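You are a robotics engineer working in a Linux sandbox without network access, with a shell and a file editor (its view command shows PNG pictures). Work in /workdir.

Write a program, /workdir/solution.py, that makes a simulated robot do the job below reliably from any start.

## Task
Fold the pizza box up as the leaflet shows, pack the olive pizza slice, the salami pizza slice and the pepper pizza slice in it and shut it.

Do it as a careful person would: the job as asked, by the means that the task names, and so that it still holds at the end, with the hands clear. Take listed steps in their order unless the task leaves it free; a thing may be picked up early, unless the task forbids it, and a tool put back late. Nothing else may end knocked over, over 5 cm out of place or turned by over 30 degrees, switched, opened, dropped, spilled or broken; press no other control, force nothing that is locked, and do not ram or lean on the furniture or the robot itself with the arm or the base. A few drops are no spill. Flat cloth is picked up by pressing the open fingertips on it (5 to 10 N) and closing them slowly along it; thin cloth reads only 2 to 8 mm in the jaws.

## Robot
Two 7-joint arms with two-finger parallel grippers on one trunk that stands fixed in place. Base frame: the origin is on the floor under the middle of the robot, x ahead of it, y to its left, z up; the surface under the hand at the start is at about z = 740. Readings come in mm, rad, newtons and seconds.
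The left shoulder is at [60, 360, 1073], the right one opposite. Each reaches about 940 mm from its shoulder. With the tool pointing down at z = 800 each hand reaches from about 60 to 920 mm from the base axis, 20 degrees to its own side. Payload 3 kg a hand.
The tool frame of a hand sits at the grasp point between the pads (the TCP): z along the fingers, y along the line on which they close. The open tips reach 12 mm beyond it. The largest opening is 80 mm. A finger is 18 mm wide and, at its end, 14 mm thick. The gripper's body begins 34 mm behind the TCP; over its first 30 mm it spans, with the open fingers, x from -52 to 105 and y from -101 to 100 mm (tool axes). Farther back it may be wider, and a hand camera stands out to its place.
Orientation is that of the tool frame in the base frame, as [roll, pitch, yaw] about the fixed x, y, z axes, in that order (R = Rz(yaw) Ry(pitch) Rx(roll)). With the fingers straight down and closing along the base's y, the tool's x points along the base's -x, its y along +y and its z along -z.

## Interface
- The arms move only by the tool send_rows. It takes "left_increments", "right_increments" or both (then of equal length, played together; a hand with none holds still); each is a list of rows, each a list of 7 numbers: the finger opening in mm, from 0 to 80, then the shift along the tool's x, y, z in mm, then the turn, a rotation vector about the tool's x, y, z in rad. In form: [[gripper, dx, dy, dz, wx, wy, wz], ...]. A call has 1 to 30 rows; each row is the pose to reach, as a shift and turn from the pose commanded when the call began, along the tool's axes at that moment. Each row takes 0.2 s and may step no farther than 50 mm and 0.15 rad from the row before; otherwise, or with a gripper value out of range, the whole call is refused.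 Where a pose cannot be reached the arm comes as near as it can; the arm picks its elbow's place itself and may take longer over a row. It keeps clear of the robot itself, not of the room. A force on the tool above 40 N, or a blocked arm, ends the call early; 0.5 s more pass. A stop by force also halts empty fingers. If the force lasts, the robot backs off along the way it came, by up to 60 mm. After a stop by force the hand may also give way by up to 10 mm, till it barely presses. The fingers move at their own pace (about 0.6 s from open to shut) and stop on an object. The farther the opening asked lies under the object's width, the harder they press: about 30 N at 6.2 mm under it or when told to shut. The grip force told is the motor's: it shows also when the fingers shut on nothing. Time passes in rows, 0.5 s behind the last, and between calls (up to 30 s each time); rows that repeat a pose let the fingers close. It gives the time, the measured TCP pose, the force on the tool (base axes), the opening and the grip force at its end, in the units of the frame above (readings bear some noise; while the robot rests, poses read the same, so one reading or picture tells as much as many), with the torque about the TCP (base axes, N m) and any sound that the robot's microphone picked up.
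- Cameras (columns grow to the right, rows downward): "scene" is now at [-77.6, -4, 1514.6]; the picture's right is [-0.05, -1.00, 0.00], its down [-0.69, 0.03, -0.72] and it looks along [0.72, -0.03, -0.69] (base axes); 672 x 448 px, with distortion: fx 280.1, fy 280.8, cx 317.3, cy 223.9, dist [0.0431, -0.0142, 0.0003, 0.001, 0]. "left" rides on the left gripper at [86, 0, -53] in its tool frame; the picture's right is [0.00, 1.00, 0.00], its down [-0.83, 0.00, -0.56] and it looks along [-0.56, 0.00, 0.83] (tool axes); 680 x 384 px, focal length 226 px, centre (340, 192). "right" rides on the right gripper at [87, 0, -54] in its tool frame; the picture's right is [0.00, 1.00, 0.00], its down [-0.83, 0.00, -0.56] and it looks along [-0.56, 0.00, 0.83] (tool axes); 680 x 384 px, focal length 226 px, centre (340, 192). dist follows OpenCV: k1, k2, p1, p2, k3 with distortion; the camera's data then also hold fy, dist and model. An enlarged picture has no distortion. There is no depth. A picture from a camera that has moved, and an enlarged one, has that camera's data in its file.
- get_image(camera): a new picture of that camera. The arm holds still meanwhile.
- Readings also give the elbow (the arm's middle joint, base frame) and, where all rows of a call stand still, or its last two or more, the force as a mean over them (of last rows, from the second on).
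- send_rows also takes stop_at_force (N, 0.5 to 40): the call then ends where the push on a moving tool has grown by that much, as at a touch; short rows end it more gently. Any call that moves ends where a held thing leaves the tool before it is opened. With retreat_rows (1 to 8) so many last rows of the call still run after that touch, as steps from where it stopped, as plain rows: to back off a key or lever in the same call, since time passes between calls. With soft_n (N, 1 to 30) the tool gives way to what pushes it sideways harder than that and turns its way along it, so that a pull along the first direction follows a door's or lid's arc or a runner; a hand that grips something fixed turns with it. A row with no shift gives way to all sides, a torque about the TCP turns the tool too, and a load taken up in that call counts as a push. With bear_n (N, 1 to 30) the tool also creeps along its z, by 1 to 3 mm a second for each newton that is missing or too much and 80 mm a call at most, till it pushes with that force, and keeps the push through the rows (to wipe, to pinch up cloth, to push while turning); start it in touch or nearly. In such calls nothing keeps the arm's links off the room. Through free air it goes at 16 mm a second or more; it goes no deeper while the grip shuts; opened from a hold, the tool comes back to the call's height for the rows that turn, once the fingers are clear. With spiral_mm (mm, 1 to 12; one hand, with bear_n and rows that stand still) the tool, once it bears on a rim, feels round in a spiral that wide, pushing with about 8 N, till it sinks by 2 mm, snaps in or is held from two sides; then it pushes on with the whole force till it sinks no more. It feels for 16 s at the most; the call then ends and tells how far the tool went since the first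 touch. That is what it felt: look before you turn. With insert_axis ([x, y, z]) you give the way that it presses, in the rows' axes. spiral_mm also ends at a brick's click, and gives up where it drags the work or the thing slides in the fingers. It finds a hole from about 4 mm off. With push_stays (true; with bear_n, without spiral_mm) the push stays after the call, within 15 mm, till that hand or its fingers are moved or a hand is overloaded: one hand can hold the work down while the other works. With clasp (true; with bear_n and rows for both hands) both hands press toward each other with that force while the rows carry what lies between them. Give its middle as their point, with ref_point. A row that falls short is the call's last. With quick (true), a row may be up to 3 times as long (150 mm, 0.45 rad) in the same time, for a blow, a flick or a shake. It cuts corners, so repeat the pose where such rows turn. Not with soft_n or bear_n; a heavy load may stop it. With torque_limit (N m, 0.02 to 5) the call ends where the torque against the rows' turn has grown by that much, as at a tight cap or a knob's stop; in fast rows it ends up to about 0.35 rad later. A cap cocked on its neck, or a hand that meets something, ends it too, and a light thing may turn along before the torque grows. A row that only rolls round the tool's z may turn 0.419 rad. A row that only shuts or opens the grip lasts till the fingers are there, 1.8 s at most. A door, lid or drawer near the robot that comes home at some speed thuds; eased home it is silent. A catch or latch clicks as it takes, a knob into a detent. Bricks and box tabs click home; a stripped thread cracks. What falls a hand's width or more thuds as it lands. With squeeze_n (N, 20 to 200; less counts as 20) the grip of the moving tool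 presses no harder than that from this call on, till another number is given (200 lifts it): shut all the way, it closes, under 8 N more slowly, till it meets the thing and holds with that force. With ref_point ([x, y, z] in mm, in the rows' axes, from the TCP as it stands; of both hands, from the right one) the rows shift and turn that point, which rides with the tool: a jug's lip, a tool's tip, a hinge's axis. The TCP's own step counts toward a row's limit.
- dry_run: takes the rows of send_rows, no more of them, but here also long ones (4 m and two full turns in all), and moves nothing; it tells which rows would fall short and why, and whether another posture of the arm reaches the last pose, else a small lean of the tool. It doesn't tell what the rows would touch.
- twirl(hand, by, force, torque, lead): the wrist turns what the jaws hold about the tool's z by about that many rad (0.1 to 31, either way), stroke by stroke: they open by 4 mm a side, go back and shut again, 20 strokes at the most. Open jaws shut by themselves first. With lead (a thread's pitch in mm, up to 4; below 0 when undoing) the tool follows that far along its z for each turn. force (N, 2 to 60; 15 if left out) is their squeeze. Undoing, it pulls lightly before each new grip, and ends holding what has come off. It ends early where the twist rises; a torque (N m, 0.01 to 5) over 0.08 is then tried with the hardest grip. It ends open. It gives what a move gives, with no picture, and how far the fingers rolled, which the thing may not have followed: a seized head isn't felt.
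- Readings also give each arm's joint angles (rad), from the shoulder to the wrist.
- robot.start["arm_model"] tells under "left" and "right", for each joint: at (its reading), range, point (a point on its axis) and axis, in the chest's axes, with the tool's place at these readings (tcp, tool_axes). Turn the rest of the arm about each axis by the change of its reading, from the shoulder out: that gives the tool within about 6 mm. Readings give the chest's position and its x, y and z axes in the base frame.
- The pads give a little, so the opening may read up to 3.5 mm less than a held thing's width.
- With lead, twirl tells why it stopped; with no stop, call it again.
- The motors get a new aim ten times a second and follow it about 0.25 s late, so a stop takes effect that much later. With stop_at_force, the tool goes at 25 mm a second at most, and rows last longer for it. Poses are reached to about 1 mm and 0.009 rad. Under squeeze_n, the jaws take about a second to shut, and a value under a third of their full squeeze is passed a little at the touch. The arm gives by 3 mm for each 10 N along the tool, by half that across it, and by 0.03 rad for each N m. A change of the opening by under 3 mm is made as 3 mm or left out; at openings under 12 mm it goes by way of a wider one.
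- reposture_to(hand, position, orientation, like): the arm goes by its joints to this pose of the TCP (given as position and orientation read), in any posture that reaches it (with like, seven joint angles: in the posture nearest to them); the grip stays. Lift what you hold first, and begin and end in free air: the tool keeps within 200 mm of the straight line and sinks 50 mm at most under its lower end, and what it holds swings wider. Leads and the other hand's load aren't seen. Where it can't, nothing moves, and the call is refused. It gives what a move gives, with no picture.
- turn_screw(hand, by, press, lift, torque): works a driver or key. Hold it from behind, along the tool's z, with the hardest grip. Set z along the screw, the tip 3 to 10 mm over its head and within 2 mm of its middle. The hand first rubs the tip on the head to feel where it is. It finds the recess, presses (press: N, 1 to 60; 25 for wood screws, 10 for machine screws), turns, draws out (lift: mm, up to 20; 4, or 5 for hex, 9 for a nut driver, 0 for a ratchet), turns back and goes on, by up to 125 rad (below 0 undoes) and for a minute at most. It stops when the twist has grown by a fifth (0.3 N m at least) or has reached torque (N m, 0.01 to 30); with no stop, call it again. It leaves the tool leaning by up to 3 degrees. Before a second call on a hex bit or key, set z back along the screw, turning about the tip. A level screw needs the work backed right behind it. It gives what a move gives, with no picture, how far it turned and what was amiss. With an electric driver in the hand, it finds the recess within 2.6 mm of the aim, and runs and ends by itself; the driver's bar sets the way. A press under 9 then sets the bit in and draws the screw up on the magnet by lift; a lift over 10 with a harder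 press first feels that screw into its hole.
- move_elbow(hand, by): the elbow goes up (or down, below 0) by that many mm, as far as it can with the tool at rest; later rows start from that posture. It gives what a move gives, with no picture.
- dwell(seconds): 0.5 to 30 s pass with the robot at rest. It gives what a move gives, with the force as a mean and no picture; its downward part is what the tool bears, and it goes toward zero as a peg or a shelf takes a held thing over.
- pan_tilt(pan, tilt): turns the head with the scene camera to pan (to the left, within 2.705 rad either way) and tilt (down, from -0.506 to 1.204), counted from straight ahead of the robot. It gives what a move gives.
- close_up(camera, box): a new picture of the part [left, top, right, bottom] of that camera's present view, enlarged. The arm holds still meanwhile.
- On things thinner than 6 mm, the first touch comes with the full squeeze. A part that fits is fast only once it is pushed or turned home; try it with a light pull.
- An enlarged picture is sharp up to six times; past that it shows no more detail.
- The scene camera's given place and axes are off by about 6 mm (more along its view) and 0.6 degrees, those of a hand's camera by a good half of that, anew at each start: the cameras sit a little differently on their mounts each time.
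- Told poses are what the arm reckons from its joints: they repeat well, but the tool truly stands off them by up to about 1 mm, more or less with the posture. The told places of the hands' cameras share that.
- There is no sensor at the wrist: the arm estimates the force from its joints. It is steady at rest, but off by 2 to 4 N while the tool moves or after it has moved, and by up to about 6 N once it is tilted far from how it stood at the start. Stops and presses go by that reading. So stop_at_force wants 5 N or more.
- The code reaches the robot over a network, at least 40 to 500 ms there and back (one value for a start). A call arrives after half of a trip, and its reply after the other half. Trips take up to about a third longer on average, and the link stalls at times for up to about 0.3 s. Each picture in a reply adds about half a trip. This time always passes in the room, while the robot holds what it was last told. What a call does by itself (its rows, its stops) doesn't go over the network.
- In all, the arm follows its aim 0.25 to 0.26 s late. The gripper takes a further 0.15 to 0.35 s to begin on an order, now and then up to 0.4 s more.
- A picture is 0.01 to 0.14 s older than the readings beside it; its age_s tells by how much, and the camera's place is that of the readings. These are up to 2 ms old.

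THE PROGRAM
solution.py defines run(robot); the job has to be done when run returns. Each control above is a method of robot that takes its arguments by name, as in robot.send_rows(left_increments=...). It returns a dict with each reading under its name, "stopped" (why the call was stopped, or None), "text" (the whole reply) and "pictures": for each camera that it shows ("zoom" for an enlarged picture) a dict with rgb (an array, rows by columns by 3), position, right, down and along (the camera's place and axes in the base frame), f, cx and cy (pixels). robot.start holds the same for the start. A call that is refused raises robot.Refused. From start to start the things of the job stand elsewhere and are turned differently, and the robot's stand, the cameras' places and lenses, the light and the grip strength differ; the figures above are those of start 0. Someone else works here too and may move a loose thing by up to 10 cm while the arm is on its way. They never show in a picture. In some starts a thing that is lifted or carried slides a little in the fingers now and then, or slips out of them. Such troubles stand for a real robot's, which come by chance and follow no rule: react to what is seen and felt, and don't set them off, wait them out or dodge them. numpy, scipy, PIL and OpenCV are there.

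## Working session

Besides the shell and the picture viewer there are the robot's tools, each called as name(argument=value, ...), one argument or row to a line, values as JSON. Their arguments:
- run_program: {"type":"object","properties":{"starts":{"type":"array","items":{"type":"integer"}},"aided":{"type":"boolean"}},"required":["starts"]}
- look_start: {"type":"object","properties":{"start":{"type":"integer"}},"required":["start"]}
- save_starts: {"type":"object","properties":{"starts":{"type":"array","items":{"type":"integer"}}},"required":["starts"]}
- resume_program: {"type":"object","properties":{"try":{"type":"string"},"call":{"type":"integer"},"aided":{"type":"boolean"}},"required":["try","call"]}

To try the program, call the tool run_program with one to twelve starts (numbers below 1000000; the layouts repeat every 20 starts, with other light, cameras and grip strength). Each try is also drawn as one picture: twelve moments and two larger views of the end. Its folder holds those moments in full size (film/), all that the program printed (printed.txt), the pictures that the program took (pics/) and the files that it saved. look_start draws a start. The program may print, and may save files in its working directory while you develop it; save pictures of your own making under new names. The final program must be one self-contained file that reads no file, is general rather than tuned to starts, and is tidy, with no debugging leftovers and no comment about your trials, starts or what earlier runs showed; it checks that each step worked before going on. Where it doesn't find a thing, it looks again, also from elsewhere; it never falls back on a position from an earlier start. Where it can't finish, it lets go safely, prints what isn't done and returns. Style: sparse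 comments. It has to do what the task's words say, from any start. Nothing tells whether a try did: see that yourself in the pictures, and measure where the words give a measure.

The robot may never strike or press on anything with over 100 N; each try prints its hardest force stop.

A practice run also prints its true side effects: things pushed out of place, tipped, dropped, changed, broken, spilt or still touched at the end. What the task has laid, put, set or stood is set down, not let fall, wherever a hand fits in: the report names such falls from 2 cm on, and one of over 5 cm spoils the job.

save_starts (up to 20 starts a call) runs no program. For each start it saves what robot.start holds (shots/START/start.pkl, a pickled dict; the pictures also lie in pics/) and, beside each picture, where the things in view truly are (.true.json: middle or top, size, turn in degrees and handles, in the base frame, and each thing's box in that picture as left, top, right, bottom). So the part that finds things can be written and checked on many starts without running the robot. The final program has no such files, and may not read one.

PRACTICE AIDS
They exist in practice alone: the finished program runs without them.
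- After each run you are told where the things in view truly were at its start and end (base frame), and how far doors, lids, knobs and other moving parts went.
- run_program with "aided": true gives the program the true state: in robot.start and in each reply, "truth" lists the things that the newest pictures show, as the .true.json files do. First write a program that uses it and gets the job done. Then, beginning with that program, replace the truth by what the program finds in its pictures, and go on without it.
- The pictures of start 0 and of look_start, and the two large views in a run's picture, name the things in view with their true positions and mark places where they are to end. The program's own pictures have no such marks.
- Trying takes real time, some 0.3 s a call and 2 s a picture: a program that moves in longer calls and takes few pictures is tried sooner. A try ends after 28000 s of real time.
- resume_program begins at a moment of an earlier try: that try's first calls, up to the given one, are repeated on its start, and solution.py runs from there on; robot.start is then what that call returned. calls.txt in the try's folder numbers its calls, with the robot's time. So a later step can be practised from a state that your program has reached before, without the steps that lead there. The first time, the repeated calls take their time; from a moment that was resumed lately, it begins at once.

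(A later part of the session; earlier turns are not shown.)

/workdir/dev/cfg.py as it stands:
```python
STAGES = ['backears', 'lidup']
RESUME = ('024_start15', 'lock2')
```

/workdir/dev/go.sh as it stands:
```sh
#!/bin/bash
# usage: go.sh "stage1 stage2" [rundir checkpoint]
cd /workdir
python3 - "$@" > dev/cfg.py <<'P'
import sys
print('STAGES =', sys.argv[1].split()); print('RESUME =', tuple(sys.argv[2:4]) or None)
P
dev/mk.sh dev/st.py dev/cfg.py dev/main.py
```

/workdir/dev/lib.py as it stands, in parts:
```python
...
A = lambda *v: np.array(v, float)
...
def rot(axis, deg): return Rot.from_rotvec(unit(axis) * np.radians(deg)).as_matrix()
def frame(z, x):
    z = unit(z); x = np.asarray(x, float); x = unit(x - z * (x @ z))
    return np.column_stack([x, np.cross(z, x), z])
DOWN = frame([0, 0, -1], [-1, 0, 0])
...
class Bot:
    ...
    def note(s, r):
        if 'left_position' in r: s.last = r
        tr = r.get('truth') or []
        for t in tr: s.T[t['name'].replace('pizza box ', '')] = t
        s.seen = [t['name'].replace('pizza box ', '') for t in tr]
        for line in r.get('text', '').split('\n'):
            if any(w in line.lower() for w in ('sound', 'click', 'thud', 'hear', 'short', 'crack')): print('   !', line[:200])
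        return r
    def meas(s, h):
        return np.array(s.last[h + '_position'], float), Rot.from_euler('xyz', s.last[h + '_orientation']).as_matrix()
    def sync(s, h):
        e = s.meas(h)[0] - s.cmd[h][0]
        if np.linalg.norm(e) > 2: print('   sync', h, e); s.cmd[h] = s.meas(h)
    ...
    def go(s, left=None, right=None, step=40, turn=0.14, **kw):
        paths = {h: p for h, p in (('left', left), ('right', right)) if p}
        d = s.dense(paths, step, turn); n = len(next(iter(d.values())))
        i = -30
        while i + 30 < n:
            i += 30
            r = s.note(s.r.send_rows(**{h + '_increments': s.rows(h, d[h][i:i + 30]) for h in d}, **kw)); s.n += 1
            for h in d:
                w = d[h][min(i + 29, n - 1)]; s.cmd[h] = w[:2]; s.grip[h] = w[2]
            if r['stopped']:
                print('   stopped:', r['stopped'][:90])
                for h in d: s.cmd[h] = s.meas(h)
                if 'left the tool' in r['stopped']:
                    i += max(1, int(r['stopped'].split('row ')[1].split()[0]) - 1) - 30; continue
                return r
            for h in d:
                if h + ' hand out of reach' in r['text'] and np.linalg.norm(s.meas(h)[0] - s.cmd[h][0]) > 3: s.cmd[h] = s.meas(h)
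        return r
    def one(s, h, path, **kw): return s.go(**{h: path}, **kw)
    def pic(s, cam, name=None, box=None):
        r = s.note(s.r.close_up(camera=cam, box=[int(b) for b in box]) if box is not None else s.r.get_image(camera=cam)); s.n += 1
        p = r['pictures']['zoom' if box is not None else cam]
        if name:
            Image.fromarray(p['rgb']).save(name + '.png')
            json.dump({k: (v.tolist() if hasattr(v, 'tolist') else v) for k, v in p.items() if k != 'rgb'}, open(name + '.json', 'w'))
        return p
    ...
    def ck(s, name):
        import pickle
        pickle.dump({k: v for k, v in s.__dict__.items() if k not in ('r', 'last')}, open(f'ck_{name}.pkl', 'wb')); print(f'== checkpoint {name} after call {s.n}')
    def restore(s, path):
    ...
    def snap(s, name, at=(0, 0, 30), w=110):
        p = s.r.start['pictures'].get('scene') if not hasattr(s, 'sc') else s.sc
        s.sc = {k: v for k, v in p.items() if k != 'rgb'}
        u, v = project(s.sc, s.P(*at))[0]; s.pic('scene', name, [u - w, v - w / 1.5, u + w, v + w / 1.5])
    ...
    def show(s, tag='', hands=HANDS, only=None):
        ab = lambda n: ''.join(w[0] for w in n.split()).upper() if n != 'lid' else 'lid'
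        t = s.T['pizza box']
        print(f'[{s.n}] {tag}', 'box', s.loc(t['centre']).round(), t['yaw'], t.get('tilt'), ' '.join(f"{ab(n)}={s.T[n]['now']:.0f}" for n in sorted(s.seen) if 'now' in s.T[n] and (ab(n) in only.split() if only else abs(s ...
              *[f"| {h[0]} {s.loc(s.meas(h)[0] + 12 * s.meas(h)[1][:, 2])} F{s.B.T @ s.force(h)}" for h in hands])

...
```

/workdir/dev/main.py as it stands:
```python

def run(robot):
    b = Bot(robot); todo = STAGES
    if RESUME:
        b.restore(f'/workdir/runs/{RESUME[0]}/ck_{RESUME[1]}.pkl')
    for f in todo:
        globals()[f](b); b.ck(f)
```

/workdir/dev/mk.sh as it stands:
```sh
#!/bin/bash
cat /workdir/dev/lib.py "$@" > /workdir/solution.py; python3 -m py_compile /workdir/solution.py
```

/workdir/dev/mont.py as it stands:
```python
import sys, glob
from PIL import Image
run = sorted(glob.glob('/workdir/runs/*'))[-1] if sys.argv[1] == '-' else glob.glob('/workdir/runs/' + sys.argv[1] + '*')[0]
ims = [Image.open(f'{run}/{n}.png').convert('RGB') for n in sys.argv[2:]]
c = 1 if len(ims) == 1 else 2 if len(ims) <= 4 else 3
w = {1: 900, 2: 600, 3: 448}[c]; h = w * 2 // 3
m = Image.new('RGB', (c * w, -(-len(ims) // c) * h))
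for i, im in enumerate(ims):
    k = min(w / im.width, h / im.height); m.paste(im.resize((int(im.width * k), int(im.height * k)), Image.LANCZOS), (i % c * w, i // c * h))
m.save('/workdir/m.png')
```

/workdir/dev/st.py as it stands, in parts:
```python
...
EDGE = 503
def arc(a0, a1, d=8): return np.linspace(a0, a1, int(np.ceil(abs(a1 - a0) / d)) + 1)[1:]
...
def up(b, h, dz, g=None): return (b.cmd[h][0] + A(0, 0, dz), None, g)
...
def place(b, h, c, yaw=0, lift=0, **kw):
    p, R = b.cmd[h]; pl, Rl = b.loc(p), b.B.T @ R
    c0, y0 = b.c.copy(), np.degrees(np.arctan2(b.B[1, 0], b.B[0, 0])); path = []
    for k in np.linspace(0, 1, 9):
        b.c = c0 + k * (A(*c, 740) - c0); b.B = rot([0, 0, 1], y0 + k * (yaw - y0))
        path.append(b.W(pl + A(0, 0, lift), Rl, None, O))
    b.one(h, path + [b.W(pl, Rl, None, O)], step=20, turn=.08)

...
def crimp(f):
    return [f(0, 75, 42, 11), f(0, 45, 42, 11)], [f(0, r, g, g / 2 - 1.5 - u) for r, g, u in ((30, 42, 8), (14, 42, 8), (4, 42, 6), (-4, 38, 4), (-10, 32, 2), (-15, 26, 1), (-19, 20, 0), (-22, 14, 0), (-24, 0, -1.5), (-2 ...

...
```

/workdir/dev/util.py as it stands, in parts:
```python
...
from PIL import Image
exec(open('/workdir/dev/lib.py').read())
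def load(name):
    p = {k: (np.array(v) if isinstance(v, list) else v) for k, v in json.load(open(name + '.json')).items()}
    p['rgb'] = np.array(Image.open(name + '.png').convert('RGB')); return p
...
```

View /workdir/m.png

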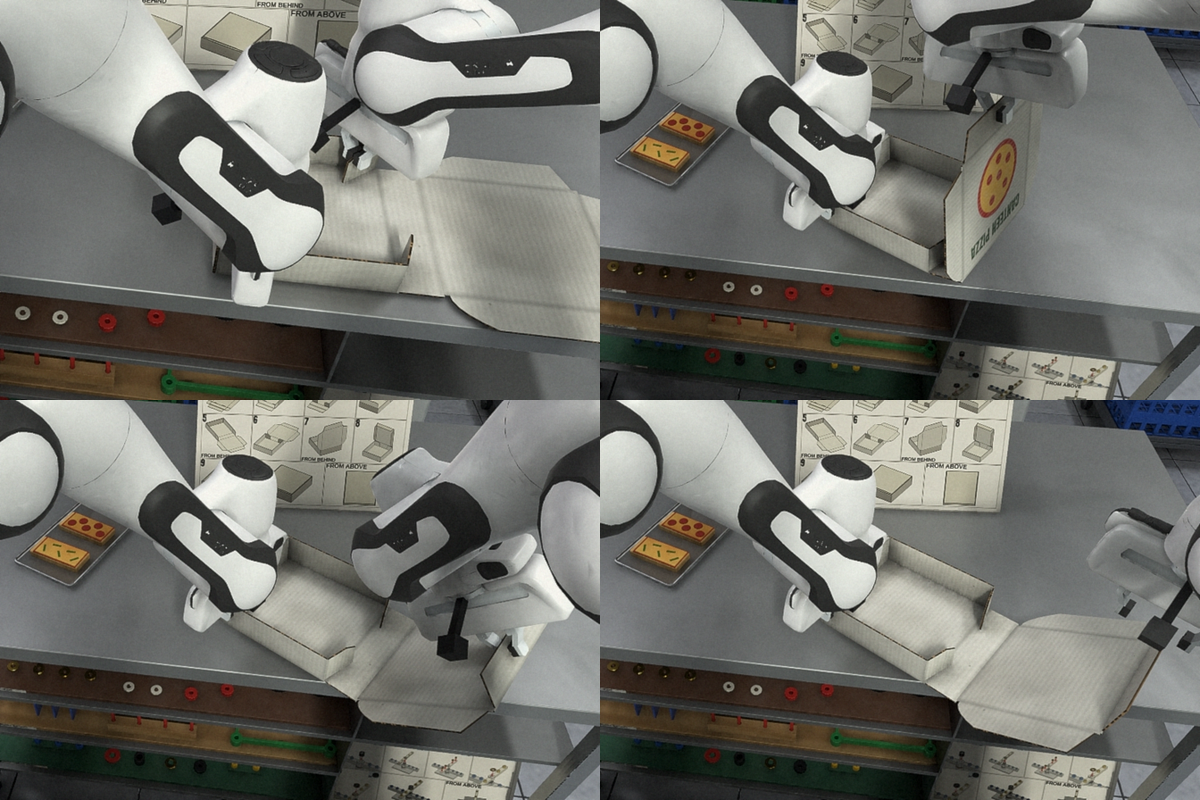

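```bash
cd /workdir && for r in 018 020 021 022; do echo "-- $r"; grep -E "under|laid|raised|free|\] 60|\] 95|\] 120" runs/${r}_start15/printed.txt | cut -c1-230 | tail -9; done; python3 - <<'E'
import json
t=json.load(open('/workdir/shots/15/pics/000_scene.true.json'))
for x in t if isinstance(t,list) else t['things']:
    if 'ear' in x['name'] or 'back wall' in x['name']: print(x)
E
```

```text
-- 018
[34]   free box [ 0. -1.  2.] 180.0 0 LFE=75 LS=89 RFE=74 RS=59
[37] under box [-7. -1. 40.] 180.0 17 LFE=75 LS=72 RFE=74 RS=59 | l [ 14.8 170.3  35.5] F[-0.6  1.9 -0.8] | r [ 89.8 -70.1  97.3] F[-0.1 -0.4 -1.3]
[39] laid box [-1. -1.  2.] -180.0 0 FW=8 IW=3 LFE=75 LS=90 RFE=74 RS=58 WT=4 | l [ 15.  171.   35.1] F[-0.3  1.9 -1.8] | r [101.3 -69.4  28.5] F[ 0.2 -0.5  1.5]
[41] raised box [-1. -1.  2.] -180.0 0 FW=81 IW=6 LFE=89 LS=90 RFE=84 RS=57 WT=8 | l [15.4 70.9 95.6] F[0.4 3.7 1.7] | r [101.2 -70.1  28.1] F[ 0.4 -2.9 -1.1]
[44] free box [-1.  0.  2.] 180.0 0 FW=39 IW=1 LFE=85 LS=89 RFE=75 WT=2
[47] 60 box [-1. -3.  1.] -180.0 0 FW=91 IW=13 LFE=90 LS=90 RFE=109 RS=56 WT=40 | l [-15.1 114.8  83.2] F[-3.2  4.9  4. ] | r [101.4 -71.4  27.9] F[ 1.3 -3.2 -0.1]
[49] 95 box [-1. -4.  1.] -180.0 0 FW=91 IW=12 LFE=103 LS=90 RFE=144 RS=61 WT=73 | l [-14.   97.3  58.1] F[-0.8  6.4  5.9] | r [101.8 -72.1  27.9] F[ 0.5 -4.5  0.2]
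[51] 120 box [-1. -4.  1.] -179.0 0 FW=91 IW=26 LFE=102 LS=90 RFE=155 RS=56 WT=81 | l [-14.1  97.4  44.4] F[-2.7  3.5 13. ] | r [101.5 -71.8  27.9] F[ 0.  -4.2  0.6]
[57] free box [0. 0. 2.] 180.0 0 FW=51 IW=41 LFE=87 LS=90 RFE=96 RS=51 WT=55
-- 020
[42]   free box [ 0. -2.  1.] 180.0 0 LFE=75 LS=78 RFE=76 RS=88
[45] under box [ 8. -1. 40.] -180.0 17 BW=1 LFE=75 LS=77 RFE=76 RS=73 | l [-17.3 189.1  30.2] F[-2.7 -0.8  0.1] | r [-88.6 -69.6  97.5] F[ 0.2 -0.2 -0.1]
[47] laid box [ 1. -1.  1.] -180.0 0 LFE=75 LS=77 RFE=76 RS=90 | l [-17.1 189.5  30.5] F[-1.7 -0.2 -0.7] | r [-100.5  -69.7   29.2] F[ 0.1 -1.1  4.5]
[49] raised box [ 1. -1.  1.] -180.0 0 LFE=75 LS=77 RFE=76 RS=89 | l [-15.9  77.2  97.9] F[-0.5 -1.1 -0.4] | r [-100.9  -69.4   29.2] F[ 0.2 -0.2  4.8]
[52] free box [ 1. -1.  1.] -180.0 0 LFE=75 LS=77 RFE=76 RS=90
[55] 60 box [ 1. -1.  1.] -180.0 0 LFE=75 LS=77 RFE=76 RS=90 | l [ -0.4 115.1  82.6] F[-1.1  1.4  2.1] | r [-101.2  -69.4   29. ] F[-0.3  0.6  4.3]
[57] 95 box [ 1. -1.  1.] -180.0 0 LFE=75 LS=77 RFE=76 RS=90 | l [-0.3 96.6 56.2] F[-0.8  0.4  1.8] | r [-101.2  -69.4   29. ] F[-0.7  0.4  4.8]
[59] 120 box [ 1. -1.  1.] -180.0 0 LFE=75 LS=77 RFE=76 RS=90 | l [ 0.  99.7 38.6] F[-1.6 -2.1  2. ] | r [-101.2  -69.4   29. ] F[-0.6  0.2  4.6]
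[65] free box [ 1. -1.  1.] -180.0 0 LFE=75 LS=77 RFE=76 RS=90
-- 021
[45] under box [ 6. -1. 36.] -180.0 15 FW=-2 LFE=75 LS=77 RFE=76 RS=75 | l [-57.4 211.3  31.2] F[-3.2 -0.4  1.4] | r [-92.3 -69.7  90.7] F[ 0.1  0.  -0.3]
[47] laid box [-1. -2.  1.] -180.0 0 LFE=75 LS=77 RFE=76 RS=90 | l [-57.5 211.3  31.2] F[-3.3 -0.3  0.8] | r [-102.2  -70.5   29.3] F[-1.5  0.5  3.5]
[49] raised box [ 0. -2.  1.] -180.0 0 LFE=75 LS=77 RFE=76 RS=90 | l [-5.3 76.8 97.2] F[-2.2 -0.8 -0.6] | r [-102.1  -70.4   29.3] F[-0.9  0.6  3.7]
[52] free box [ 0. -2.  2.] -180.0 0 LFE=75 LS=77 RFE=76 RS=90
[55] 60 box [ 0. -2.  1.] -180.0 0 LFE=75 LS=77 RFE=76 RS=89 | l [ -0.5 114.2  81.5] F[-0.6  1.2  2. ] | r [-101.8  -70.4   29.2] F[-0.7  0.7  3.5]
[57] 95 box [ 0. -2.  1.] -180.0 0 LFE=75 LS=77 RFE=76 RS=89 | l [ 0.3 95.8 55.3] F[-1.4  1.7  2.9] | r [-101.8  -70.4   29.2] F[-0.7  0.7  3. ]
[59] 120 box [ 0. -2.  1.] -180.0 0 LFE=75 LS=77 RFE=76 RS=89 | l [ 0.  99.9 37.3] F[-1.7  0.5  0.5] | r [-101.8  -70.4   29.2] F[-0.9  0.6  3.2]
[65] free box [ 0. -2.  1.] -180.0 0 LFE=75 LS=77 RFE=76 RS=89
-- 022
[45] under box [ 6. -2. 37.] -180.0 15 LBE=-6 LFE=75 LS=77 RFE=76 RS=75 | l [-55.  170.6  35. ] F[-2.1  0.4  0.3] | r [-92.1 -70.5  90.8] F[ 0.2  0.1 -0.5]
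[47] laid box [ 0. -2.  2.] 180.0 0 FW=8 IW=4 LBE=-6 LFE=75 LS=77 RFE=76 RS=90 WT=4 | l [-55.2 171.   34.8] F[-2.6  1.1 -0.8] | r [-101.6  -70.5   29.4] F[-1.1 -1.1  3.9]
[49] raised box [ 3. -5.  2.] 179.0 0 FW=76 IW=6 LBE=-6 LFE=85 LS=73 RFE=89 RS=89 WT=7 | l [-5.1 76.2 97.1] F[-4.6  2.6 -0.8] | r [-101.1  -71.    29.4] F[ 0.9 -1.3  2.8]
[52] free box [ 0. -1.  2.] -180.0 0 FW=36 IW=1 LBE=-6 LFE=75 LS=73 RFE=85 RS=90 WT=1
[55] 60 box [ 1. -4.  1.] 179.0 0 FW=90 IW=14 LBE=-6 LFE=102 LS=73 RFE=90 RS=90 WT=39 | l [  0.7 113.5  83.9] F[-0.8  3.   5.9] | r [-101.6  -71.    29.2] F[-0.2 -2.1  3.4]
[57] 95 box [ 1. -5.  1.] 179.0 0 FW=91 IW=13 LBE=-6 LFE=113 LS=85 RFE=101 RS=89 WT=73 | l [ 0.9 96.6 58. ] F[-2.4  6.9  6.5] | r [-101.8  -71.4   29.2] F[-0.9 -3.2  3.7]
[59] 120 box [ 1. -5.  1.] 179.0 0 FW=91 IW=15 LBE=-6 LFE=112 LS=92 RFE=101 RS=90 WT=84 | l [ 1.2 96.  48. ] F[-3.8  1.9 17.6] | r [-101.6  -71.4   29.2] F[ 0.4 -2.8  3.1]
[65] free box [ 2. -2.  2.] 180.0 0 FW=51 IW=50 LBE=-6 LFE=78 LS=78 RFE=87 RS=89 WT=50
{'name': 'pizza box right back ear', 'centre': [509.0, -156.0, 741.0], 'handles': [[513.0, -178.0, 741.0]], 'moves': 'turns', 'axis': [-1.0, 0.0, 0.0], 'pivot': [509.0, -127.0, 741.0], 'now': 0.0, 'shut_open': [90.0, 0.0], 'box': [382, 274, 401, 288]}
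{'name': 'pizza box back wall', 'centre': [636.0, -157.0, 741.0], 'moves': 'turns', 'axis': [-1.0, 0.0, 0.0], 'pivot': [636.0, -131.0, 741.0], 'now': -0.0, 'shut_open': [90.0, 0.0], 'box': [381, 229, 399, 276]}
{'name': 'pizza box left back ear', 'centre': [763.0, -157.0, 741.0], 'handles': [[753.0, -179.0, 741.0]], 'moves': 'turns', 'axis': [-1.0, 0.0, 0.0], 'pivot': [764.0, -128.0, 741.0], 'now': 0.0, 'shut_open': [90.0, 0.0], 'box': [380, 220, 397, 230]}
{'name': 'pizza box right front ear', 'centre': [510.0, 108.0, 741.0], 'handles': [[514.0, 131.0, 741.0]], 'moves': 'turns', 'axis': [1.0, 0.0, 0.0], 'pivot': [509.0, 79.0, 741.0], 'now': -0.0, 'shut_open': [90.0, 0.0], 'box': [298, 265, 317, 279]}
```

```bash
cd /workdir && python3 - <<'E'
from PIL import Image
a=Image.open('runs/025_start15/n0.png'); b=Image.open('runs/025_start15/n2.png'); print(a.size)
W,H=a.size
m=Image.new('RGB',(1200,600))
m.paste(a.crop((int(W*.38),int(H*.3),int(W*.72),int(H*.3+W*.34))).resize((600,600),Image.LANCZOS),(0,0))
m.paste(b.crop((int(W*.42),int(H*.35),int(W*.76),int(H*.35+W*.34))).resize((600,600),Image.LANCZOS),(600,0))
m.save('m.png')
E
cat runs/025_start15/calls.txt | tail -16 | cut -c1-200
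```

```text
(672, 448)
93 209.6 s send_rows
94 212.2 s send_rows
95 216.9 s send_rows
96 217.2 s close_up
97 221.5 s send_rows
98 221.7 s close_up
99 224.6 s send_rows
100 227.4 s send_rows
101 230.6 s send_rows
102 233.9 s send_rows
103 238.5 s send_rows
104 238.7 s close_up
105 244.4 s send_rows
106 244.7 s close_up
107 248.9 s send_rows
108 249.2 s close_up
```

View /workdir/m.png

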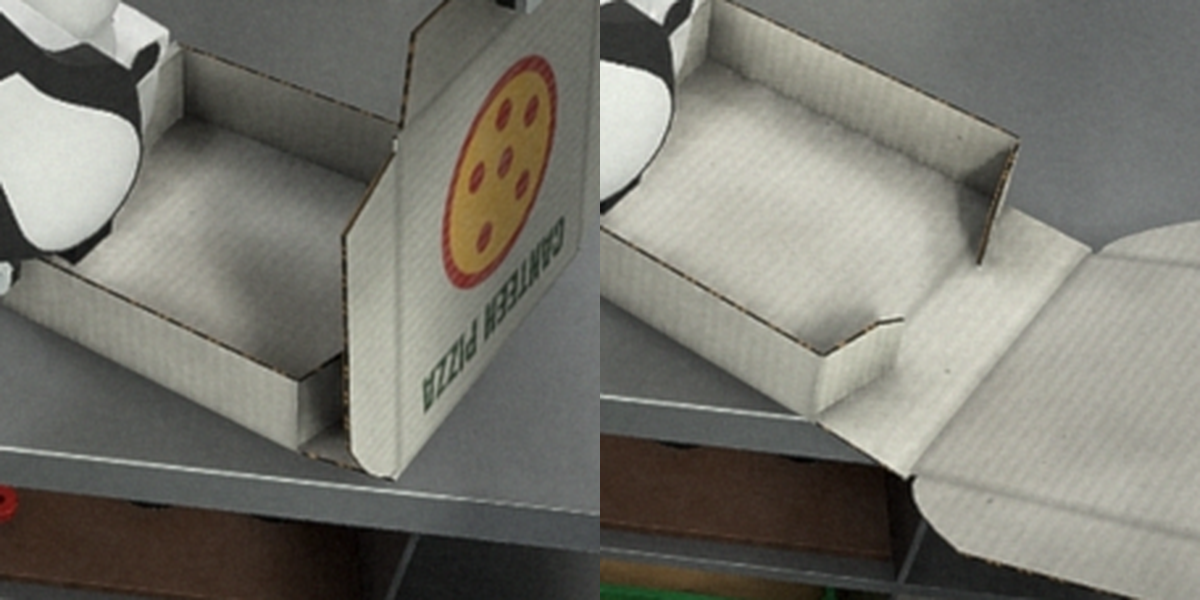

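```bash
cd /workdir && cat dev/kin.py && python3 - <<'E'
import pickle
s=pickle.load(open('shots/15/start.pkl','rb'))
for j in s['arm_model']['right']['joints'] if 'joints' in s['arm_model']['right'] else s['arm_model']['right']: print(j)
E
```

```text
import pickle
exec(open('/workdir/dev/util.py').read())
AM = pickle.load(open('/workdir/shots/0/start.pkl', 'rb'))['arm_model']
def fk(h, q):
    m = AM[h]; R = np.eye(3); t = np.zeros(3); P = []; Ax = []
    for p, a, q0, qi in zip(m['point'], m['axis'], m['at'], q):
        p = np.array(p); a = unit(a); P.append(R @ p + t); Ax.append(R @ a)
        Q = Rot.from_rotvec(a * (qi - q0)).as_matrix()
        t = R @ (p - Q @ p) + t; R = R @ Q
    o = A(0, 0, 1073)
    return R @ np.array(m['tcp']) + t + o, R @ np.array(m['tool_axes']).T, np.array(P) + o, np.array(Ax)
def ik(h, p, R, q=None, it=120):
    m = AM[h]; lim = np.array(m['range']); q = np.array(m['at'] if q is None else q); q0 = np.array(m['at'])
    for i in range(it):
        p1, R1, P, Ax = fk(h, q)
        e = np.r_[(p - p1) / 300, Rot.from_matrix(R @ R1.T).as_rotvec()]
        J = np.vstack([np.cross(Ax, p1 - P).T / 300, Ax.T])
        Ji = J.T @ np.linalg.inv(J @ J.T + 1e-3 * np.eye(6))
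        g = (np.clip(lim[:, 0] + .35 - q, 0, 9) - np.clip(q - lim[:, 1] + .35, 0, 9)) + .02 * (q0 - q) * (i < it - 20)
        dq = Ji @ e + (np.eye(7) - Ji @ J) @ g * (i < it - 10)
        q = np.clip(q + dq * min(1, .2 / (np.abs(dq).max() + 1e-9)), lim[:, 0], lim[:, 1])
    p1, R1, P, Ax = fk(h, q)
    return q, np.linalg.norm(p - p1), np.linalg.norm(Rot.from_matrix(R @ R1.T).as_rotvec()), P
at
range
point
axis
slides
tcp
tool_axes
```

```bash
cd /workdir && python3 - <<'E'
s=open('dev/lib.py').read()
s=s.replace("print(f'== checkpoint {name} after call {s.n}')","print(f'== checkpoint {name} t={s.last[\"time_s\"]}')")
open('dev/lib.py','w').write(s)
E
cat >> dev/st.py <<'E'

def tuck(b, s, cam):
    def p(y, g, clear=1.5, z=20): return b.W((s * (103 + clear - g / 2), y, z), frame([0, 0, -1], [0, -cam, 0]), g)
    b.go(right=[p(-135, 42, 4, 110), p(-135, 42, 4, 65)])
    b.go(right=[p(-135, 42, 4), p(-120, 42, 3), p(-90, 41), p(-84, 37), p(-78, 33), p(-74, 29, 1), p(-70, 25, .5), p(-68, 21, 0), p(-68, 17, 0), p(-68, 17, 0)], step=8)
    b.snap(f't{s}', (0, -80, 20), 70); b.show('tuck', only='LBE RBE LS RS'); print(b.last['right_finger_gap'], b.last['right_finger_force'])
    b.go(right=[p(-74, 29), p(-84, 37), p(-90, 42, 3), p(-125, 42, 4), p(-125, 42, 4, 110)], step=12)
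    b.snap(f'u{s}', (0, -80, 20), 70); b.show('  free', [], 'LBE RBE LS RS')

def tucks(b):
    tuck(b, 1, 1); tuck(b, -1, 1)

def lidf(b, bl, h, d0, a, r, g, cam, off=0):
    Q = rot([1, 0, 0], -sum(bl)); n = A(0, 0, 1); d0 = A(*d0); t = np.radians(a)
    d = d0 * np.cos(t) + n * np.sin(t)
    p = A(0, -106.5, 1.5) + rot([1, 0, 0], -bl[0]) @ A(0, -51, 0) + Q @ (A(h[0], h[1] + 157.5, 0) + r * d + off * n)
    return b.W(p, Q @ frame(-d, cam * np.cross(n, d0)), g, O)
def wing(b, s, bl, a, g, r=32, off=0, y=-275): return lidf(b, bl, (s * 96.7, y), (s, 0, 0), a, r, g, -s, off)

def lidup2(b):
    b.go(right=[((450, -450, 1000), DOWN, 70)])
    place(b, 'left', (EDGE + 150, -150), -90, lift=2)
    w = lambda be, a, g, r=32: wing(b, 1, (be, 0), a, g, r)
    b.go(right=[w(0, 60, 70, 200), w(0, 30, 70, 100)])
    b.go(right=[w(0, 30, 70), w(0, 30, 70), w(0, 30, 0), w(0, 30, 0)], step=12); print(b.last['right_finger_gap'])
    b.go(right=[w(e, 30, 0) for e in arc(0, 20, 4)], step=15); b.snap('n0', w=150); b.show('20')
    b.go(right=[w(e, 30 - (e - 20) / 4, 0) for e in arc(20, 90, 5)], step=20); b.snap('n1', w=150); b.show('90')
    b.go(right=[w(e, 15, 0) for e in arc(90, 40, 5)], step=20); b.snap('n2', w=150); b.show('40')
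E
dev/go.sh "tucks lidup2" 025_start15 backears
```

```text
(no output)
```

resume_program(
  try="025_start15",
  call=98,
  aided=true,
)

```text
start 15: the program ran to its end; ended at 271 s after 20 calls; force stops 0; side effects: pizza box left dust is still touched; pizza box right side is still touched; picture: runs/026_start15/film.png
truly, at the start (base frame, mm): pizza box middle [637.0, -25.0, 741.0], turned 180.0 degrees; olive pizza slice middle [870.0, 259.0, 753.0], turned 64.0 degrees; pizza box inside top [637.0, -26.0, 743.0], turned 180.0 degrees; salami pizza slice middle [792.0, 292.0, 753.0], turned 67.0 degrees; pepper pizza slice middle [715.0, 324.0, 753.0], turned 70.0 degrees; pizza box right back ear middle [509.0, -156.0, 741.0], turned to 0.0 degrees (shut 90.0, open 0.0); pizza box back wall middle [636.0, -157.0, 741.0], turned to -0.0 degrees (shut 90.0, open 0.0); pizza box right lid wing middle [519.0, -287.0, 741.0], turned to 0.0 degrees (shut 90.0, open 0.0); pizza box right side middle [509.0, -24.0, 741.0], turned to -0.0 degrees (shut 90.0, open 0.0); pizza box lid middle [636.0, -284.0, 741.0], turned to 0.0 degrees (shut 90.0, open 0.0); pizza box left back ear middle [763.0, -157.0, 741.0], turned to 0.0 degrees (shut 90.0, open 0.0); pizza box left lid wing middle [753.0, -288.0, 741.0], turned to 0.0 degrees (shut 90.0, open 0.0); pizza box inner wall middle [637.0, 165.0, 741.0], turned to 0.0 degrees (shut 90.0, open 0.0); pizza box lid flap middle [636.0, -406.0, 741.0], turned to 0.0 degrees (shut 90.0, open 0.0); pizza box left side middle [764.0, -25.0, 741.0], turned to 0.0 degrees (shut 90.0, open 0.0); pizza box right front ear middle [510.0, 108.0, 741.0], turned to -0.0 degrees (shut 90.0, open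 0.0)
truly, at the end (base frame, mm): pizza box middle [652.0, -150.0, 743.0], turned 90.0 degrees; olive pizza slice middle [870.0, 259.0, 753.0], turned 64.0 degrees; pizza box inside top [650.0, -150.0, 744.0], turned 90.0 degrees; salami pizza slice middle [792.0, 292.0, 753.0], turned 67.0 degrees; pepper pizza slice middle [715.0, 324.0, 753.0], turned 70.0 degrees; pizza box left lid wing middle [429.0, -266.0, 848.0], turned to 13.9 degrees (shut 90.0, open 0.0); pizza box right side middle [652.0, -48.0, 768.0], turned to 90.7 degrees (shut 90.0, open 0.0); pizza box inner wall middle [752.0, -149.0, 770.0], turned to 98.3 degrees (shut 90.0, open 0.0); pizza box wall top middle [756.0, -149.0, 794.0], turned to 80.8 degrees (shut 90.0, open 0.0); pizza box front wall middle [759.0, -149.0, 768.0], turned to 89.5 degrees (shut 90.0, open 0.0); pizza box lid middle [428.0, -150.0, 841.0], turned to -0.6 degrees (shut 90.0, open 0.0); pizza box left back ear middle [548.0, -222.0, 769.0], turned to 88.0 degrees (shut 90.0, open 0.0); pizza box lid flap middle [334.0, -149.0, 920.0], turned to -0.0 degrees (shut 90.0, open 0.0); pizza box right back ear middle [547.0, -77.0, 768.0], turned to 87.7 degrees (shut 90.0, open 0.0); pizza box back wall middle [526.0, -150.0, 760.0], turned to 40.2 degrees (shut 90.0, open 0.0); pizza box left side middle [652.0, -250.0, 769.0], turned to 91.5 degrees (shut 90.0, open 0.0)
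truly, parts that move: pizza box right back ear turns from 90 (shut) to 0 (open) degrees: 0 at the start, 0 to 161.6 on the way, 87.7 at the end; pizza box back wall turns from 90 (shut) to 0 (open) degrees: -0 at the start, -0.7 to 85.6 on the way, 40.2 at the end; pizza box right lid wing turns from 90 (shut) to 0 (open) degrees: 0 at the start, 0 to 0.1 on the way, 0.1 at the end; pizza box right side turns from 90 (shut) to 0 (open) degrees: -0 at the start, -0 to 91.5 on the way, 90.7 at the end; pizza box lid turns from 90 (shut) to 0 (open) degrees: 0 at the start, -1.9 to 8.7 on the way, -0.6 at the end; pizza box left back ear turns from 90 (shut) to 0 (open) degrees: 0 at the start, -5.5 to 162 on the way, 88 at the end; pizza box left lid wing turns from 90 (shut) to 0 (open) degrees: 0 at the start, 0 to 28.2 on the way, 13.9 at the end; pizza box inner wall turns from 90 (shut) to 0 (open) degrees: 0 at the start, 0 to 98.3 on the way, 98.3 at the end
[90] tuck box [0. 1. 2.] -180.0 0 LBE=162 LS=92 RBE=74 RS=90 | l [-101.9   76.3   29.9] F[-3.  -0.3 -1.6] | r [ 94.9 -69.2  21.8] F[-0.7 -0.9 -0.2]
16.9 0.2
[92]   free box [-1.  0.  2.] 180.0 0 LBE=88 LS=92 RBE=74 RS=90
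[95] tuck box [0. 1. 2.] -180.0 0 LBE=88 LS=92 RBE=162 RS=90 | l [-101.8   76.4   30. ] F[-1.1  0.1  0.2] | r [-93.5 -68.8  21. ] F[-0.8 -2.  -0.1]
17.3 0.7
[97]   free box [-1.  0.  2.] 180.0 0 LBE=88 LS=92 RBE=88 RS=90
== checkpoint tucks t=245.2
2.9
[103] 20 box [-1. -1.  7.] 90.0 2 BW=11 FW=90 IW=98 LBE=88 LLW=27 LS=92 lid=9 RBE=88 RS=92 WT=81 | l [-102.5   75.2   30.1] F[0.1 0.2 0.6] | r [ 113.5 -261.8   68.6] F[ 2.7 -3.9 -0.5]
[105] 90 box [-1.  1.  3.] 91.0 1 BW=86 FW=90 IW=98 LBE=90 LLW=11 LS=92 lid=4 RBE=89 RS=91 WT=81 | l [-102.5   74.9   29.8] F[ 0.9 -0.4  1.2] | r [ 117.1 -102.5  171.3] F[ 1.  -2.3  1. ]
[107] 40 box [-0. -1.  3.] 90.0 1 BW=40 FW=90 IW=98 LBE=88 LLW=14 LS=92 RBE=88 RS=91 WT=81 | l [-101.4   74.7   29.3] F[ 1.8 -2.4  1.4] | r [ 115.7 -232.   114.9] F[0.  0.2 2.1]
== checkpoint lidup2 t=270.0
```

```bash
cd /workdir
cat >> dev/st.py <<'E'

def wings(b):
    bl = (40, 0)
    b.go(left=[(None, None, 30)] * 2 + [up(b, 'left', 90, 30)]); b.sync('left')
    w = lambda a, g, r=32, off=0: wing(b, -1, bl, a, g, r, off, -240)
    v = lambda a, g, r=32, off=0: wing(b, 1, bl, a, g, r, off, -275)
    b.go(left=[w(60, 60, 170), w(20, 60, 100)])
    b.go(left=[w(20, 60), w(20, 60), w(20, 0), w(20, 0)], step=12); print(b.last['left_finger_gap'])
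    for h, f in (('right', v), ('left', w)):
        b.one(h, [f(a, 0) for a in [*arc(20, 122, 6), 122]]); b.snap('w0' + h, (0, -200, 100), 130); b.show('fold', only='LLW RLW BW lid')
        b.one(h, [f(a, 0) for a in arc(122, 64)] + [f(64, 42), f(64, 42), f(64, 42, 80), f(30, 42, 100, 11)])
        near, push = crimp(lambda a, r, g, off: f(a, g, r, off))
        b.one(h, near, step=15); b.snap('w1' + h, (0, -200, 100), 130); b.show('near', only='LLW RLW BW lid')
        b.one(h, push[:4], step=6); b.show('half', only='LLW RLW BW lid')
        b.one(h, push[4:], step=6); b.snap('w2' + h, (0, -200, 100), 130); b.show('crimp', only='LLW RLW BW lid'); print(b.last[h + '_finger_gap'])
    b.go(right=[v(0, 30, -20, 10), v(0, 50, -10, 18), v(0, 56, 0, 20), v(0, 56, 60, 20), v(30, 56, 150, 20)], step=12); b.snap('w3', (0, -200, 100), 130); b.show('free', only='LLW RLW BW lid')
E
dev/go.sh "wings" 026_start15 lidup2; tail -2 runs/026_start15/calls.txt
```

```text
117 270.0 s send_rows
118 270.3 s close_up
```

resume_program(
  try="026_start15",
  call=118,
  aided=true,
)

```text
start 15: the program crashed; ended at 303 s after 18 calls; force stops 0; side effects: none; picture: runs/027_start15/film.png
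truly, at the start (base frame, mm): pizza box middle [637.0, -25.0, 741.0], turned 180.0 degrees; olive pizza slice middle [870.0, 259.0, 753.0], turned 64.0 degrees; pizza box inside top [637.0, -26.0, 743.0], turned 180.0 degrees; salami pizza slice middle [792.0, 292.0, 753.0], turned 67.0 degrees; pepper pizza slice middle [715.0, 324.0, 753.0], turned 70.0 degrees; pizza box right back ear middle [509.0, -156.0, 741.0], turned to 0.0 degrees (shut 90.0, open 0.0); pizza box back wall middle [636.0, -157.0, 741.0], turned to -0.0 degrees (shut 90.0, open 0.0); pizza box right lid wing middle [519.0, -287.0, 741.0], turned to 0.0 degrees (shut 90.0, open 0.0); pizza box right side middle [509.0, -24.0, 741.0], turned to -0.0 degrees (shut 90.0, open 0.0); pizza box lid middle [636.0, -284.0, 741.0], turned to 0.0 degrees (shut 90.0, open 0.0); pizza box left back ear middle [763.0, -157.0, 741.0], turned to 0.0 degrees (shut 90.0, open 0.0); pizza box left lid wing middle [753.0, -288.0, 741.0], turned to 0.0 degrees (shut 90.0, open 0.0); pizza box inner wall middle [637.0, 165.0, 741.0], turned to 0.0 degrees (shut 90.0, open 0.0); pizza box lid flap middle [636.0, -406.0, 741.0], turned to 0.0 degrees (shut 90.0, open 0.0); pizza box left side middle [764.0, -25.0, 741.0], turned to 0.0 degrees (shut 90.0, open 0.0); pizza box right front ear middle [510.0, 108.0, 741.0], turned to -0.0 degrees (shut 90.0, open 0.0)
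truly, at the end (base frame, mm): pizza box middle [665.0, -139.0, 741.0], turned 81.0 degrees; olive pizza slice middle [870.0, 259.0, 753.0], turned 64.0 degrees; pizza box inside top [663.0, -139.0, 743.0], turned 81.0 degrees; salami pizza slice middle [792.0, 292.0, 753.0], turned 67.0 degrees; pepper pizza slice middle [715.0, 324.0, 753.0], turned 70.0 degrees; pizza box left lid wing middle [405.0, -207.0, 814.0], turned to 63.2 degrees (shut 90.0, open 0.0); pizza box lid middle [418.0, -101.0, 796.0], turned to -1.9 degrees (shut 90.0, open 0.0); pizza box right back ear middle [573.0, -51.0, 767.0], turned to 87.3 degrees (shut 90.0, open 0.0); pizza box left back ear middle [551.0, -195.0, 766.0], turned to 87.8 degrees (shut 90.0, open 0.0); pizza box right side middle [680.0, -39.0, 767.0], turned to 90.2 degrees (shut 90.0, open 0.0); pizza box lid flap middle [305.0, -84.0, 838.0], turned to -0.0 degrees (shut 90.0, open 0.0); pizza box back wall middle [536.0, -119.0, 751.0], turned to 22.0 degrees (shut 90.0, open 0.0); pizza box right lid wing middle [433.0, 15.0, 797.0], turned to 0.1 degrees (shut 90.0, open 0.0); pizza box right front ear middle [778.0, -83.0, 767.0], turned to 89.6 degrees (shut 90.0, open 0.0); pizza box left side middle [650.0, -239.0, 767.0], turned to 91.5 degrees (shut 90.0, open 0.0); pizza box wall top middle [767.0, -155.0, 793.0], turned to 80.8 degrees (shut 90.0, open 0.0)
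truly, parts that move: pizza box right back ear turns from 90 (shut) to 0 (open) degrees: 0 at the start, 0 to 161.6 on the way, 87.3 at the end; pizza box back wall turns from 90 (shut) to 0 (open) degrees: -0 at the start, -0.6 to 85.6 on the way, 22 at the end; pizza box right lid wing turns from 90 (shut) to 0 (open) degrees: 0 at the start, 0 to 0.1 on the way, 0.1 at the end; pizza box right side turns from 90 (shut) to 0 (open) degrees: -0 at the start, -0 to 91.5 on the way, 90.2 at the end; pizza box lid turns from 90 (shut) to 0 (open) degrees: 0 at the start, -1.9 to 8.7 on the way, -1.9 at the end; pizza box left back ear turns from 90 (shut) to 0 (open) degrees: 0 at the start, 0 to 162 on the way, 87.8 at the end; pizza box left lid wing turns from 90 (shut) to 0 (open) degrees: 0 at the start, 0 to 119.5 on the way, 63.2 at the end; pizza box inner wall turns from 90 (shut) to 0 (open) degrees: 0 at the start, 0 to 98.3 on the way, 98.3 at the end
 1.] 90.0 0 BW=22 LLW=63 lid=-2 RLW=0 | l [-138.   -40.3  159.2] F[-0.7 -2.3  0.9] | r [ 129.5 -229.4  118.5] F[ 0.5 -0.   3.5]
[116] half box [-9.  9.  1.] 83.0 0 BW=23 LLW=63 lid=-2 RLW=0 | l [-137.8  -40.3  159.2] F[-0.6 -2.4  0.8] | r [  80.3 -227.   120.1] F[1.3 0.2 3.2]
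[118] crimp box [-11.  12.   1.] 81.0 0 BW=22 LLW=63 lid=-2 RLW=0 | l [-137.7  -40.3  159.2] F[-0.2 -2.1  1.2] | r [  60.1 -235.2  110.1] F[ 1.3 -0.1  3.7]
0.0
   ! left hand out of reach, approached as far as the arm can: row 1 (row 1: joint 2, 7 at its end (1 is at the shoulder); short by 16.0 mm and 0.122 rad)
[120] fold box [-11.  12.   1.] 81.0 0 BW=22 LLW=63 lid=-2 RLW=0 | l [-137.5  -43.6  158.2] F[-1.  -0.9  1.8] | r [  60.1 -235.7  109.3] F[ 1.1 -0.1  3.6]
   ! left hand out of reach, approached as far as the arm can: row 1 (row 1: joint 2, 7 at its end (1 is at the shoulder); short by 11.0 mm and 0.122 rad)
   ! left hand out of reach, approached as far as the arm can: row 1 (row 1: joint 2, 7 at its end (1 is at the shoulder); short by 6.0 mm and 0.07 rad)
[123] near box [-11.  12.   1.] 81.0 0 BW=22 LLW=63 lid=-2 RLW=0 | l [-136.2  -53.   156.5] F[ 1.2 -1.4  0.5] | r [  60.1 -235.7  109.3] F[ 0.6 -0.7  3.5]
   ! left hand out of reach, approached as far as the arm can: row 2 (row 2: joint 2, 7 at its end (1 is at the shoulder); short by 5.0 mm and 0.052 rad)
Traceback (most recent call last):
  File "solution.py", line 343, in run
    globals()[f](b); b.ck(f)
    ~~~~~~~~~~~~^^^
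  File "solution.py", line 332, in wings
    b.one(h, push[:4], step=6); b.show('half', only='LLW RLW BW lid')
    ~~~~~^^^^^^^^^^^^^^^^^^^^^
  File "solution.py", line 74, in one
    def one(s, h, path, **kw): return s.go(**{h: path}, **kw)
                                      ~~~~^^^^^^^^^^^^^^^^^^^
  File "solution.py", line 62, in go
    r = s.note(s.r.send_rows(**{h + '_increments': s.rows(h, d[h][i:i + 30]) for h in d}, **kw)); s.n += 1
               ~~~~~~~~~~~~~^^^^^^^^^^^^^^^^^^^^^^^^^^^^^^^^^^^^^^^^^^^^^^^^^^^^^^^^^^^^^^^^^^^
Refused: row 1 steps farther than a row can; nothing moved
```

```bash
cd /workdir && head -c 2500 runs/027_start15/printed.txt; python3 - <<'E'
import pickle
s=pickle.load(open('shots/15/start.pkl','rb'))
print(s['arm_model']['left']['range']);print(s['arm_model']['right']['range']); print(s['arm_model']['left']['point']); print(s['arm_model']['left']['axis'],s['arm_model']['left']['at'])
E
python3 dev/mont.py - w0right w1right
```

```text
   ! left hand out of reach, approached as far as the arm can: row 13 (row 13: joint 2, 7 at its end (1 is at the shoulder); short by 6.0 mm and 0.105 rad)
   ! left hand out of reach, approached as far as the arm can: row 1 (row 1: joint 2, 7 at its end (1 is at the shoulder); short by 4.0 mm and 0.052 rad)
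59.9
[112] fold box [-3.  0.  4.] 91.0 1 BW=36 LLW=120 lid=4 RLW=0 | l [-137.7  -40.4  159.2] F[ 1.1 -3.1  0.7] | r [  85.4 -224.2  122.6] F[ 0.5  0.8 -0.4]
[115] near box [-1. -1.  1.] 90.0 0 BW=22 LLW=63 lid=-2 RLW=0 | l [-138.   -40.3  159.2] F[-0.7 -2.3  0.9] | r [ 129.5 -229.4  118.5] F[ 0.5 -0.   3.5]
[116] half box [-9.  9.  1.] 83.0 0 BW=23 LLW=63 lid=-2 RLW=0 | l [-137.8  -40.3  159.2] F[-0.6 -2.4  0.8] | r [  80.3 -227.   120.1] F[1.3 0.2 3.2]
[118] crimp box [-11.  12.   1.] 81.0 0 BW=22 LLW=63 lid=-2 RLW=0 | l [-137.7  -40.3  159.2] F[-0.2 -2.1  1.2] | r [  60.1 -235.2  110.1] F[ 1.3 -0.1  3.7]
0.0
   ! left hand out of reach, approached as far as the arm can: row 1 (row 1: joint 2, 7 at its end (1 is at the shoulder); short by 16.0 mm and 0.122 rad)
[120] fold box [-11.  12.   1.] 81.0 0 BW=22 LLW=63 lid=-2 RLW=0 | l [-137.5  -43.6  158.2] F[-1.  -0.9  1.8] | r [  60.1 -235.7  109.3] F[ 1.1 -0.1  3.6]
   ! left hand out of reach, approached as far as the arm can: row 1 (row 1: joint 2, 7 at its end (1 is at the shoulder); short by 11.0 mm and 0.122 rad)
   ! left hand out of reach, approached as far as the arm can: row 1 (row 1: joint 2, 7 at its end (1 is at the shoulder); short by 6.0 mm and 0.07 rad)
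[123] near box [-11.  12.   1.] 81.0 0 BW=22 LLW=63 lid=-2 RLW=0 | l [-136.2  -53.   156.5] F[ 1.2 -1.4  0.5] | r [  60.1 -235.7  109.3] F[ 0.6 -0.7  3.5]
   ! left hand out of reach, approached as far as the arm can: row 2 (row 2: joint 2, 7 at its end (1 is at the shoulder); short by 5.0 mm and 0.052 rad)
Traceback (most recent call last):
  File "solution.py", line 343, in run
    globals()[f](b); b.ck(f)
    ~~~~~~~~~~~~^^^
  File "solution.py", line 332, in wings
    b.one(h, push[:4], step=6); b.show('half', only='LLW RLW BW lid')
    ~~~~~^^^^^^^^^^^^^^^^^^^^^
  File "solution.py", line 74, in one
    def one(s, h, path, **kw): return s.go(**{h: path}, **kw)
                                      ~~~~^^^^^^^^^^^^^^^^^^^
[[-2.86234, 2.86234], [-1.72788, 1.72788], [-2.86234, 2.86234], [0.10472, 3.03687], [-2.86234, 2.86234], [-0.57596, 3.12414], [-3.64774, 2.07694]]
[[60.0, 360.0, 0.0], [60.0, 360.0, 0.0], [25.3, 358.8, 314.1], [107.3, 361.2, 323.1], [456.7, 371.6, 144.0], [456.7, 371.6, 144.0], [544.8, 374.3, 37.1]]
[[0.0, 0.0, -1.0], [-0.0344, 0.9994, 0.0], [0.1097, 0.0038, -0.994], [-0.0295, 0.9996, 0.0005], [-0.774, -0.0232, 0.6328], [-0.0299, 0.9996, 0.0], [-0.0011, 0.0, 1.0]] [-0.03438, -0.10996, 0.00489, 2.36597, 0.0007, 0.88453, -0.03089]
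```

View /workdir/m.png

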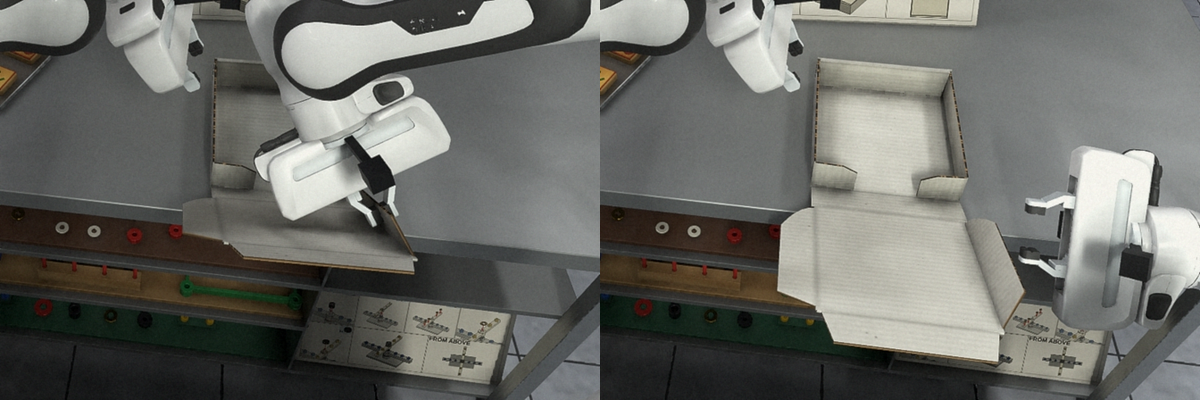

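```bash
cd /workdir && python3 - <<'E'
s=open('dev/st.py').read()
s=s.replace("b.go(left=[w(60, 60, 170), w(20, 60, 100)])","b.go(left=[((600, 80, 950), frame([0, 0, -1], [0, 1, 0]), 60), ((480, 100, 980), DOWN, 60), w(50, 60, 150), w(20, 60, 100)])")
open('dev/st.py','w').write(s)
s=open('dev/lib.py').read()
s=s.replace("if any(w in line.lower() for w in ('sound', 'click', 'thud', 'hear', 'short', 'crack')): print('   !', line[:200])","if any(w in line.lower() for w in ('sound', 'click', 'thud', 'hear', 'short', 'crack')): print('   !', line[:200].replace('out of reach, approached as far as the arm can', 'OOR'))")
s=s.replace("np.linalg.norm(s.meas(h)[0] - s.cmd[h][0]) > 3: s.cmd[h] = s.meas(h)","np.linalg.norm(s.meas(h)[0] - s.cmd[h][0]) > 3:\n                    s.cmd[h] = s.meas(h); raise RuntimeError('reach')")
open('dev/lib.py','w').write(s)
s=open('dev/main.py').read()
s=s.replace("        globals()[f](b); b.ck(f)","        try: globals()[f](b)\n        except RuntimeError as e: print('ABORT', f, e, b.last['left_joint angles'], b.last['right_joint angles']); b.pic('scene', 'abort'); return\n        b.ck(f)")
open('dev/main.py','w').write(s)
E
dev/go.sh "wings" 026_start15 lidup2
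```

```text
(no output)
```

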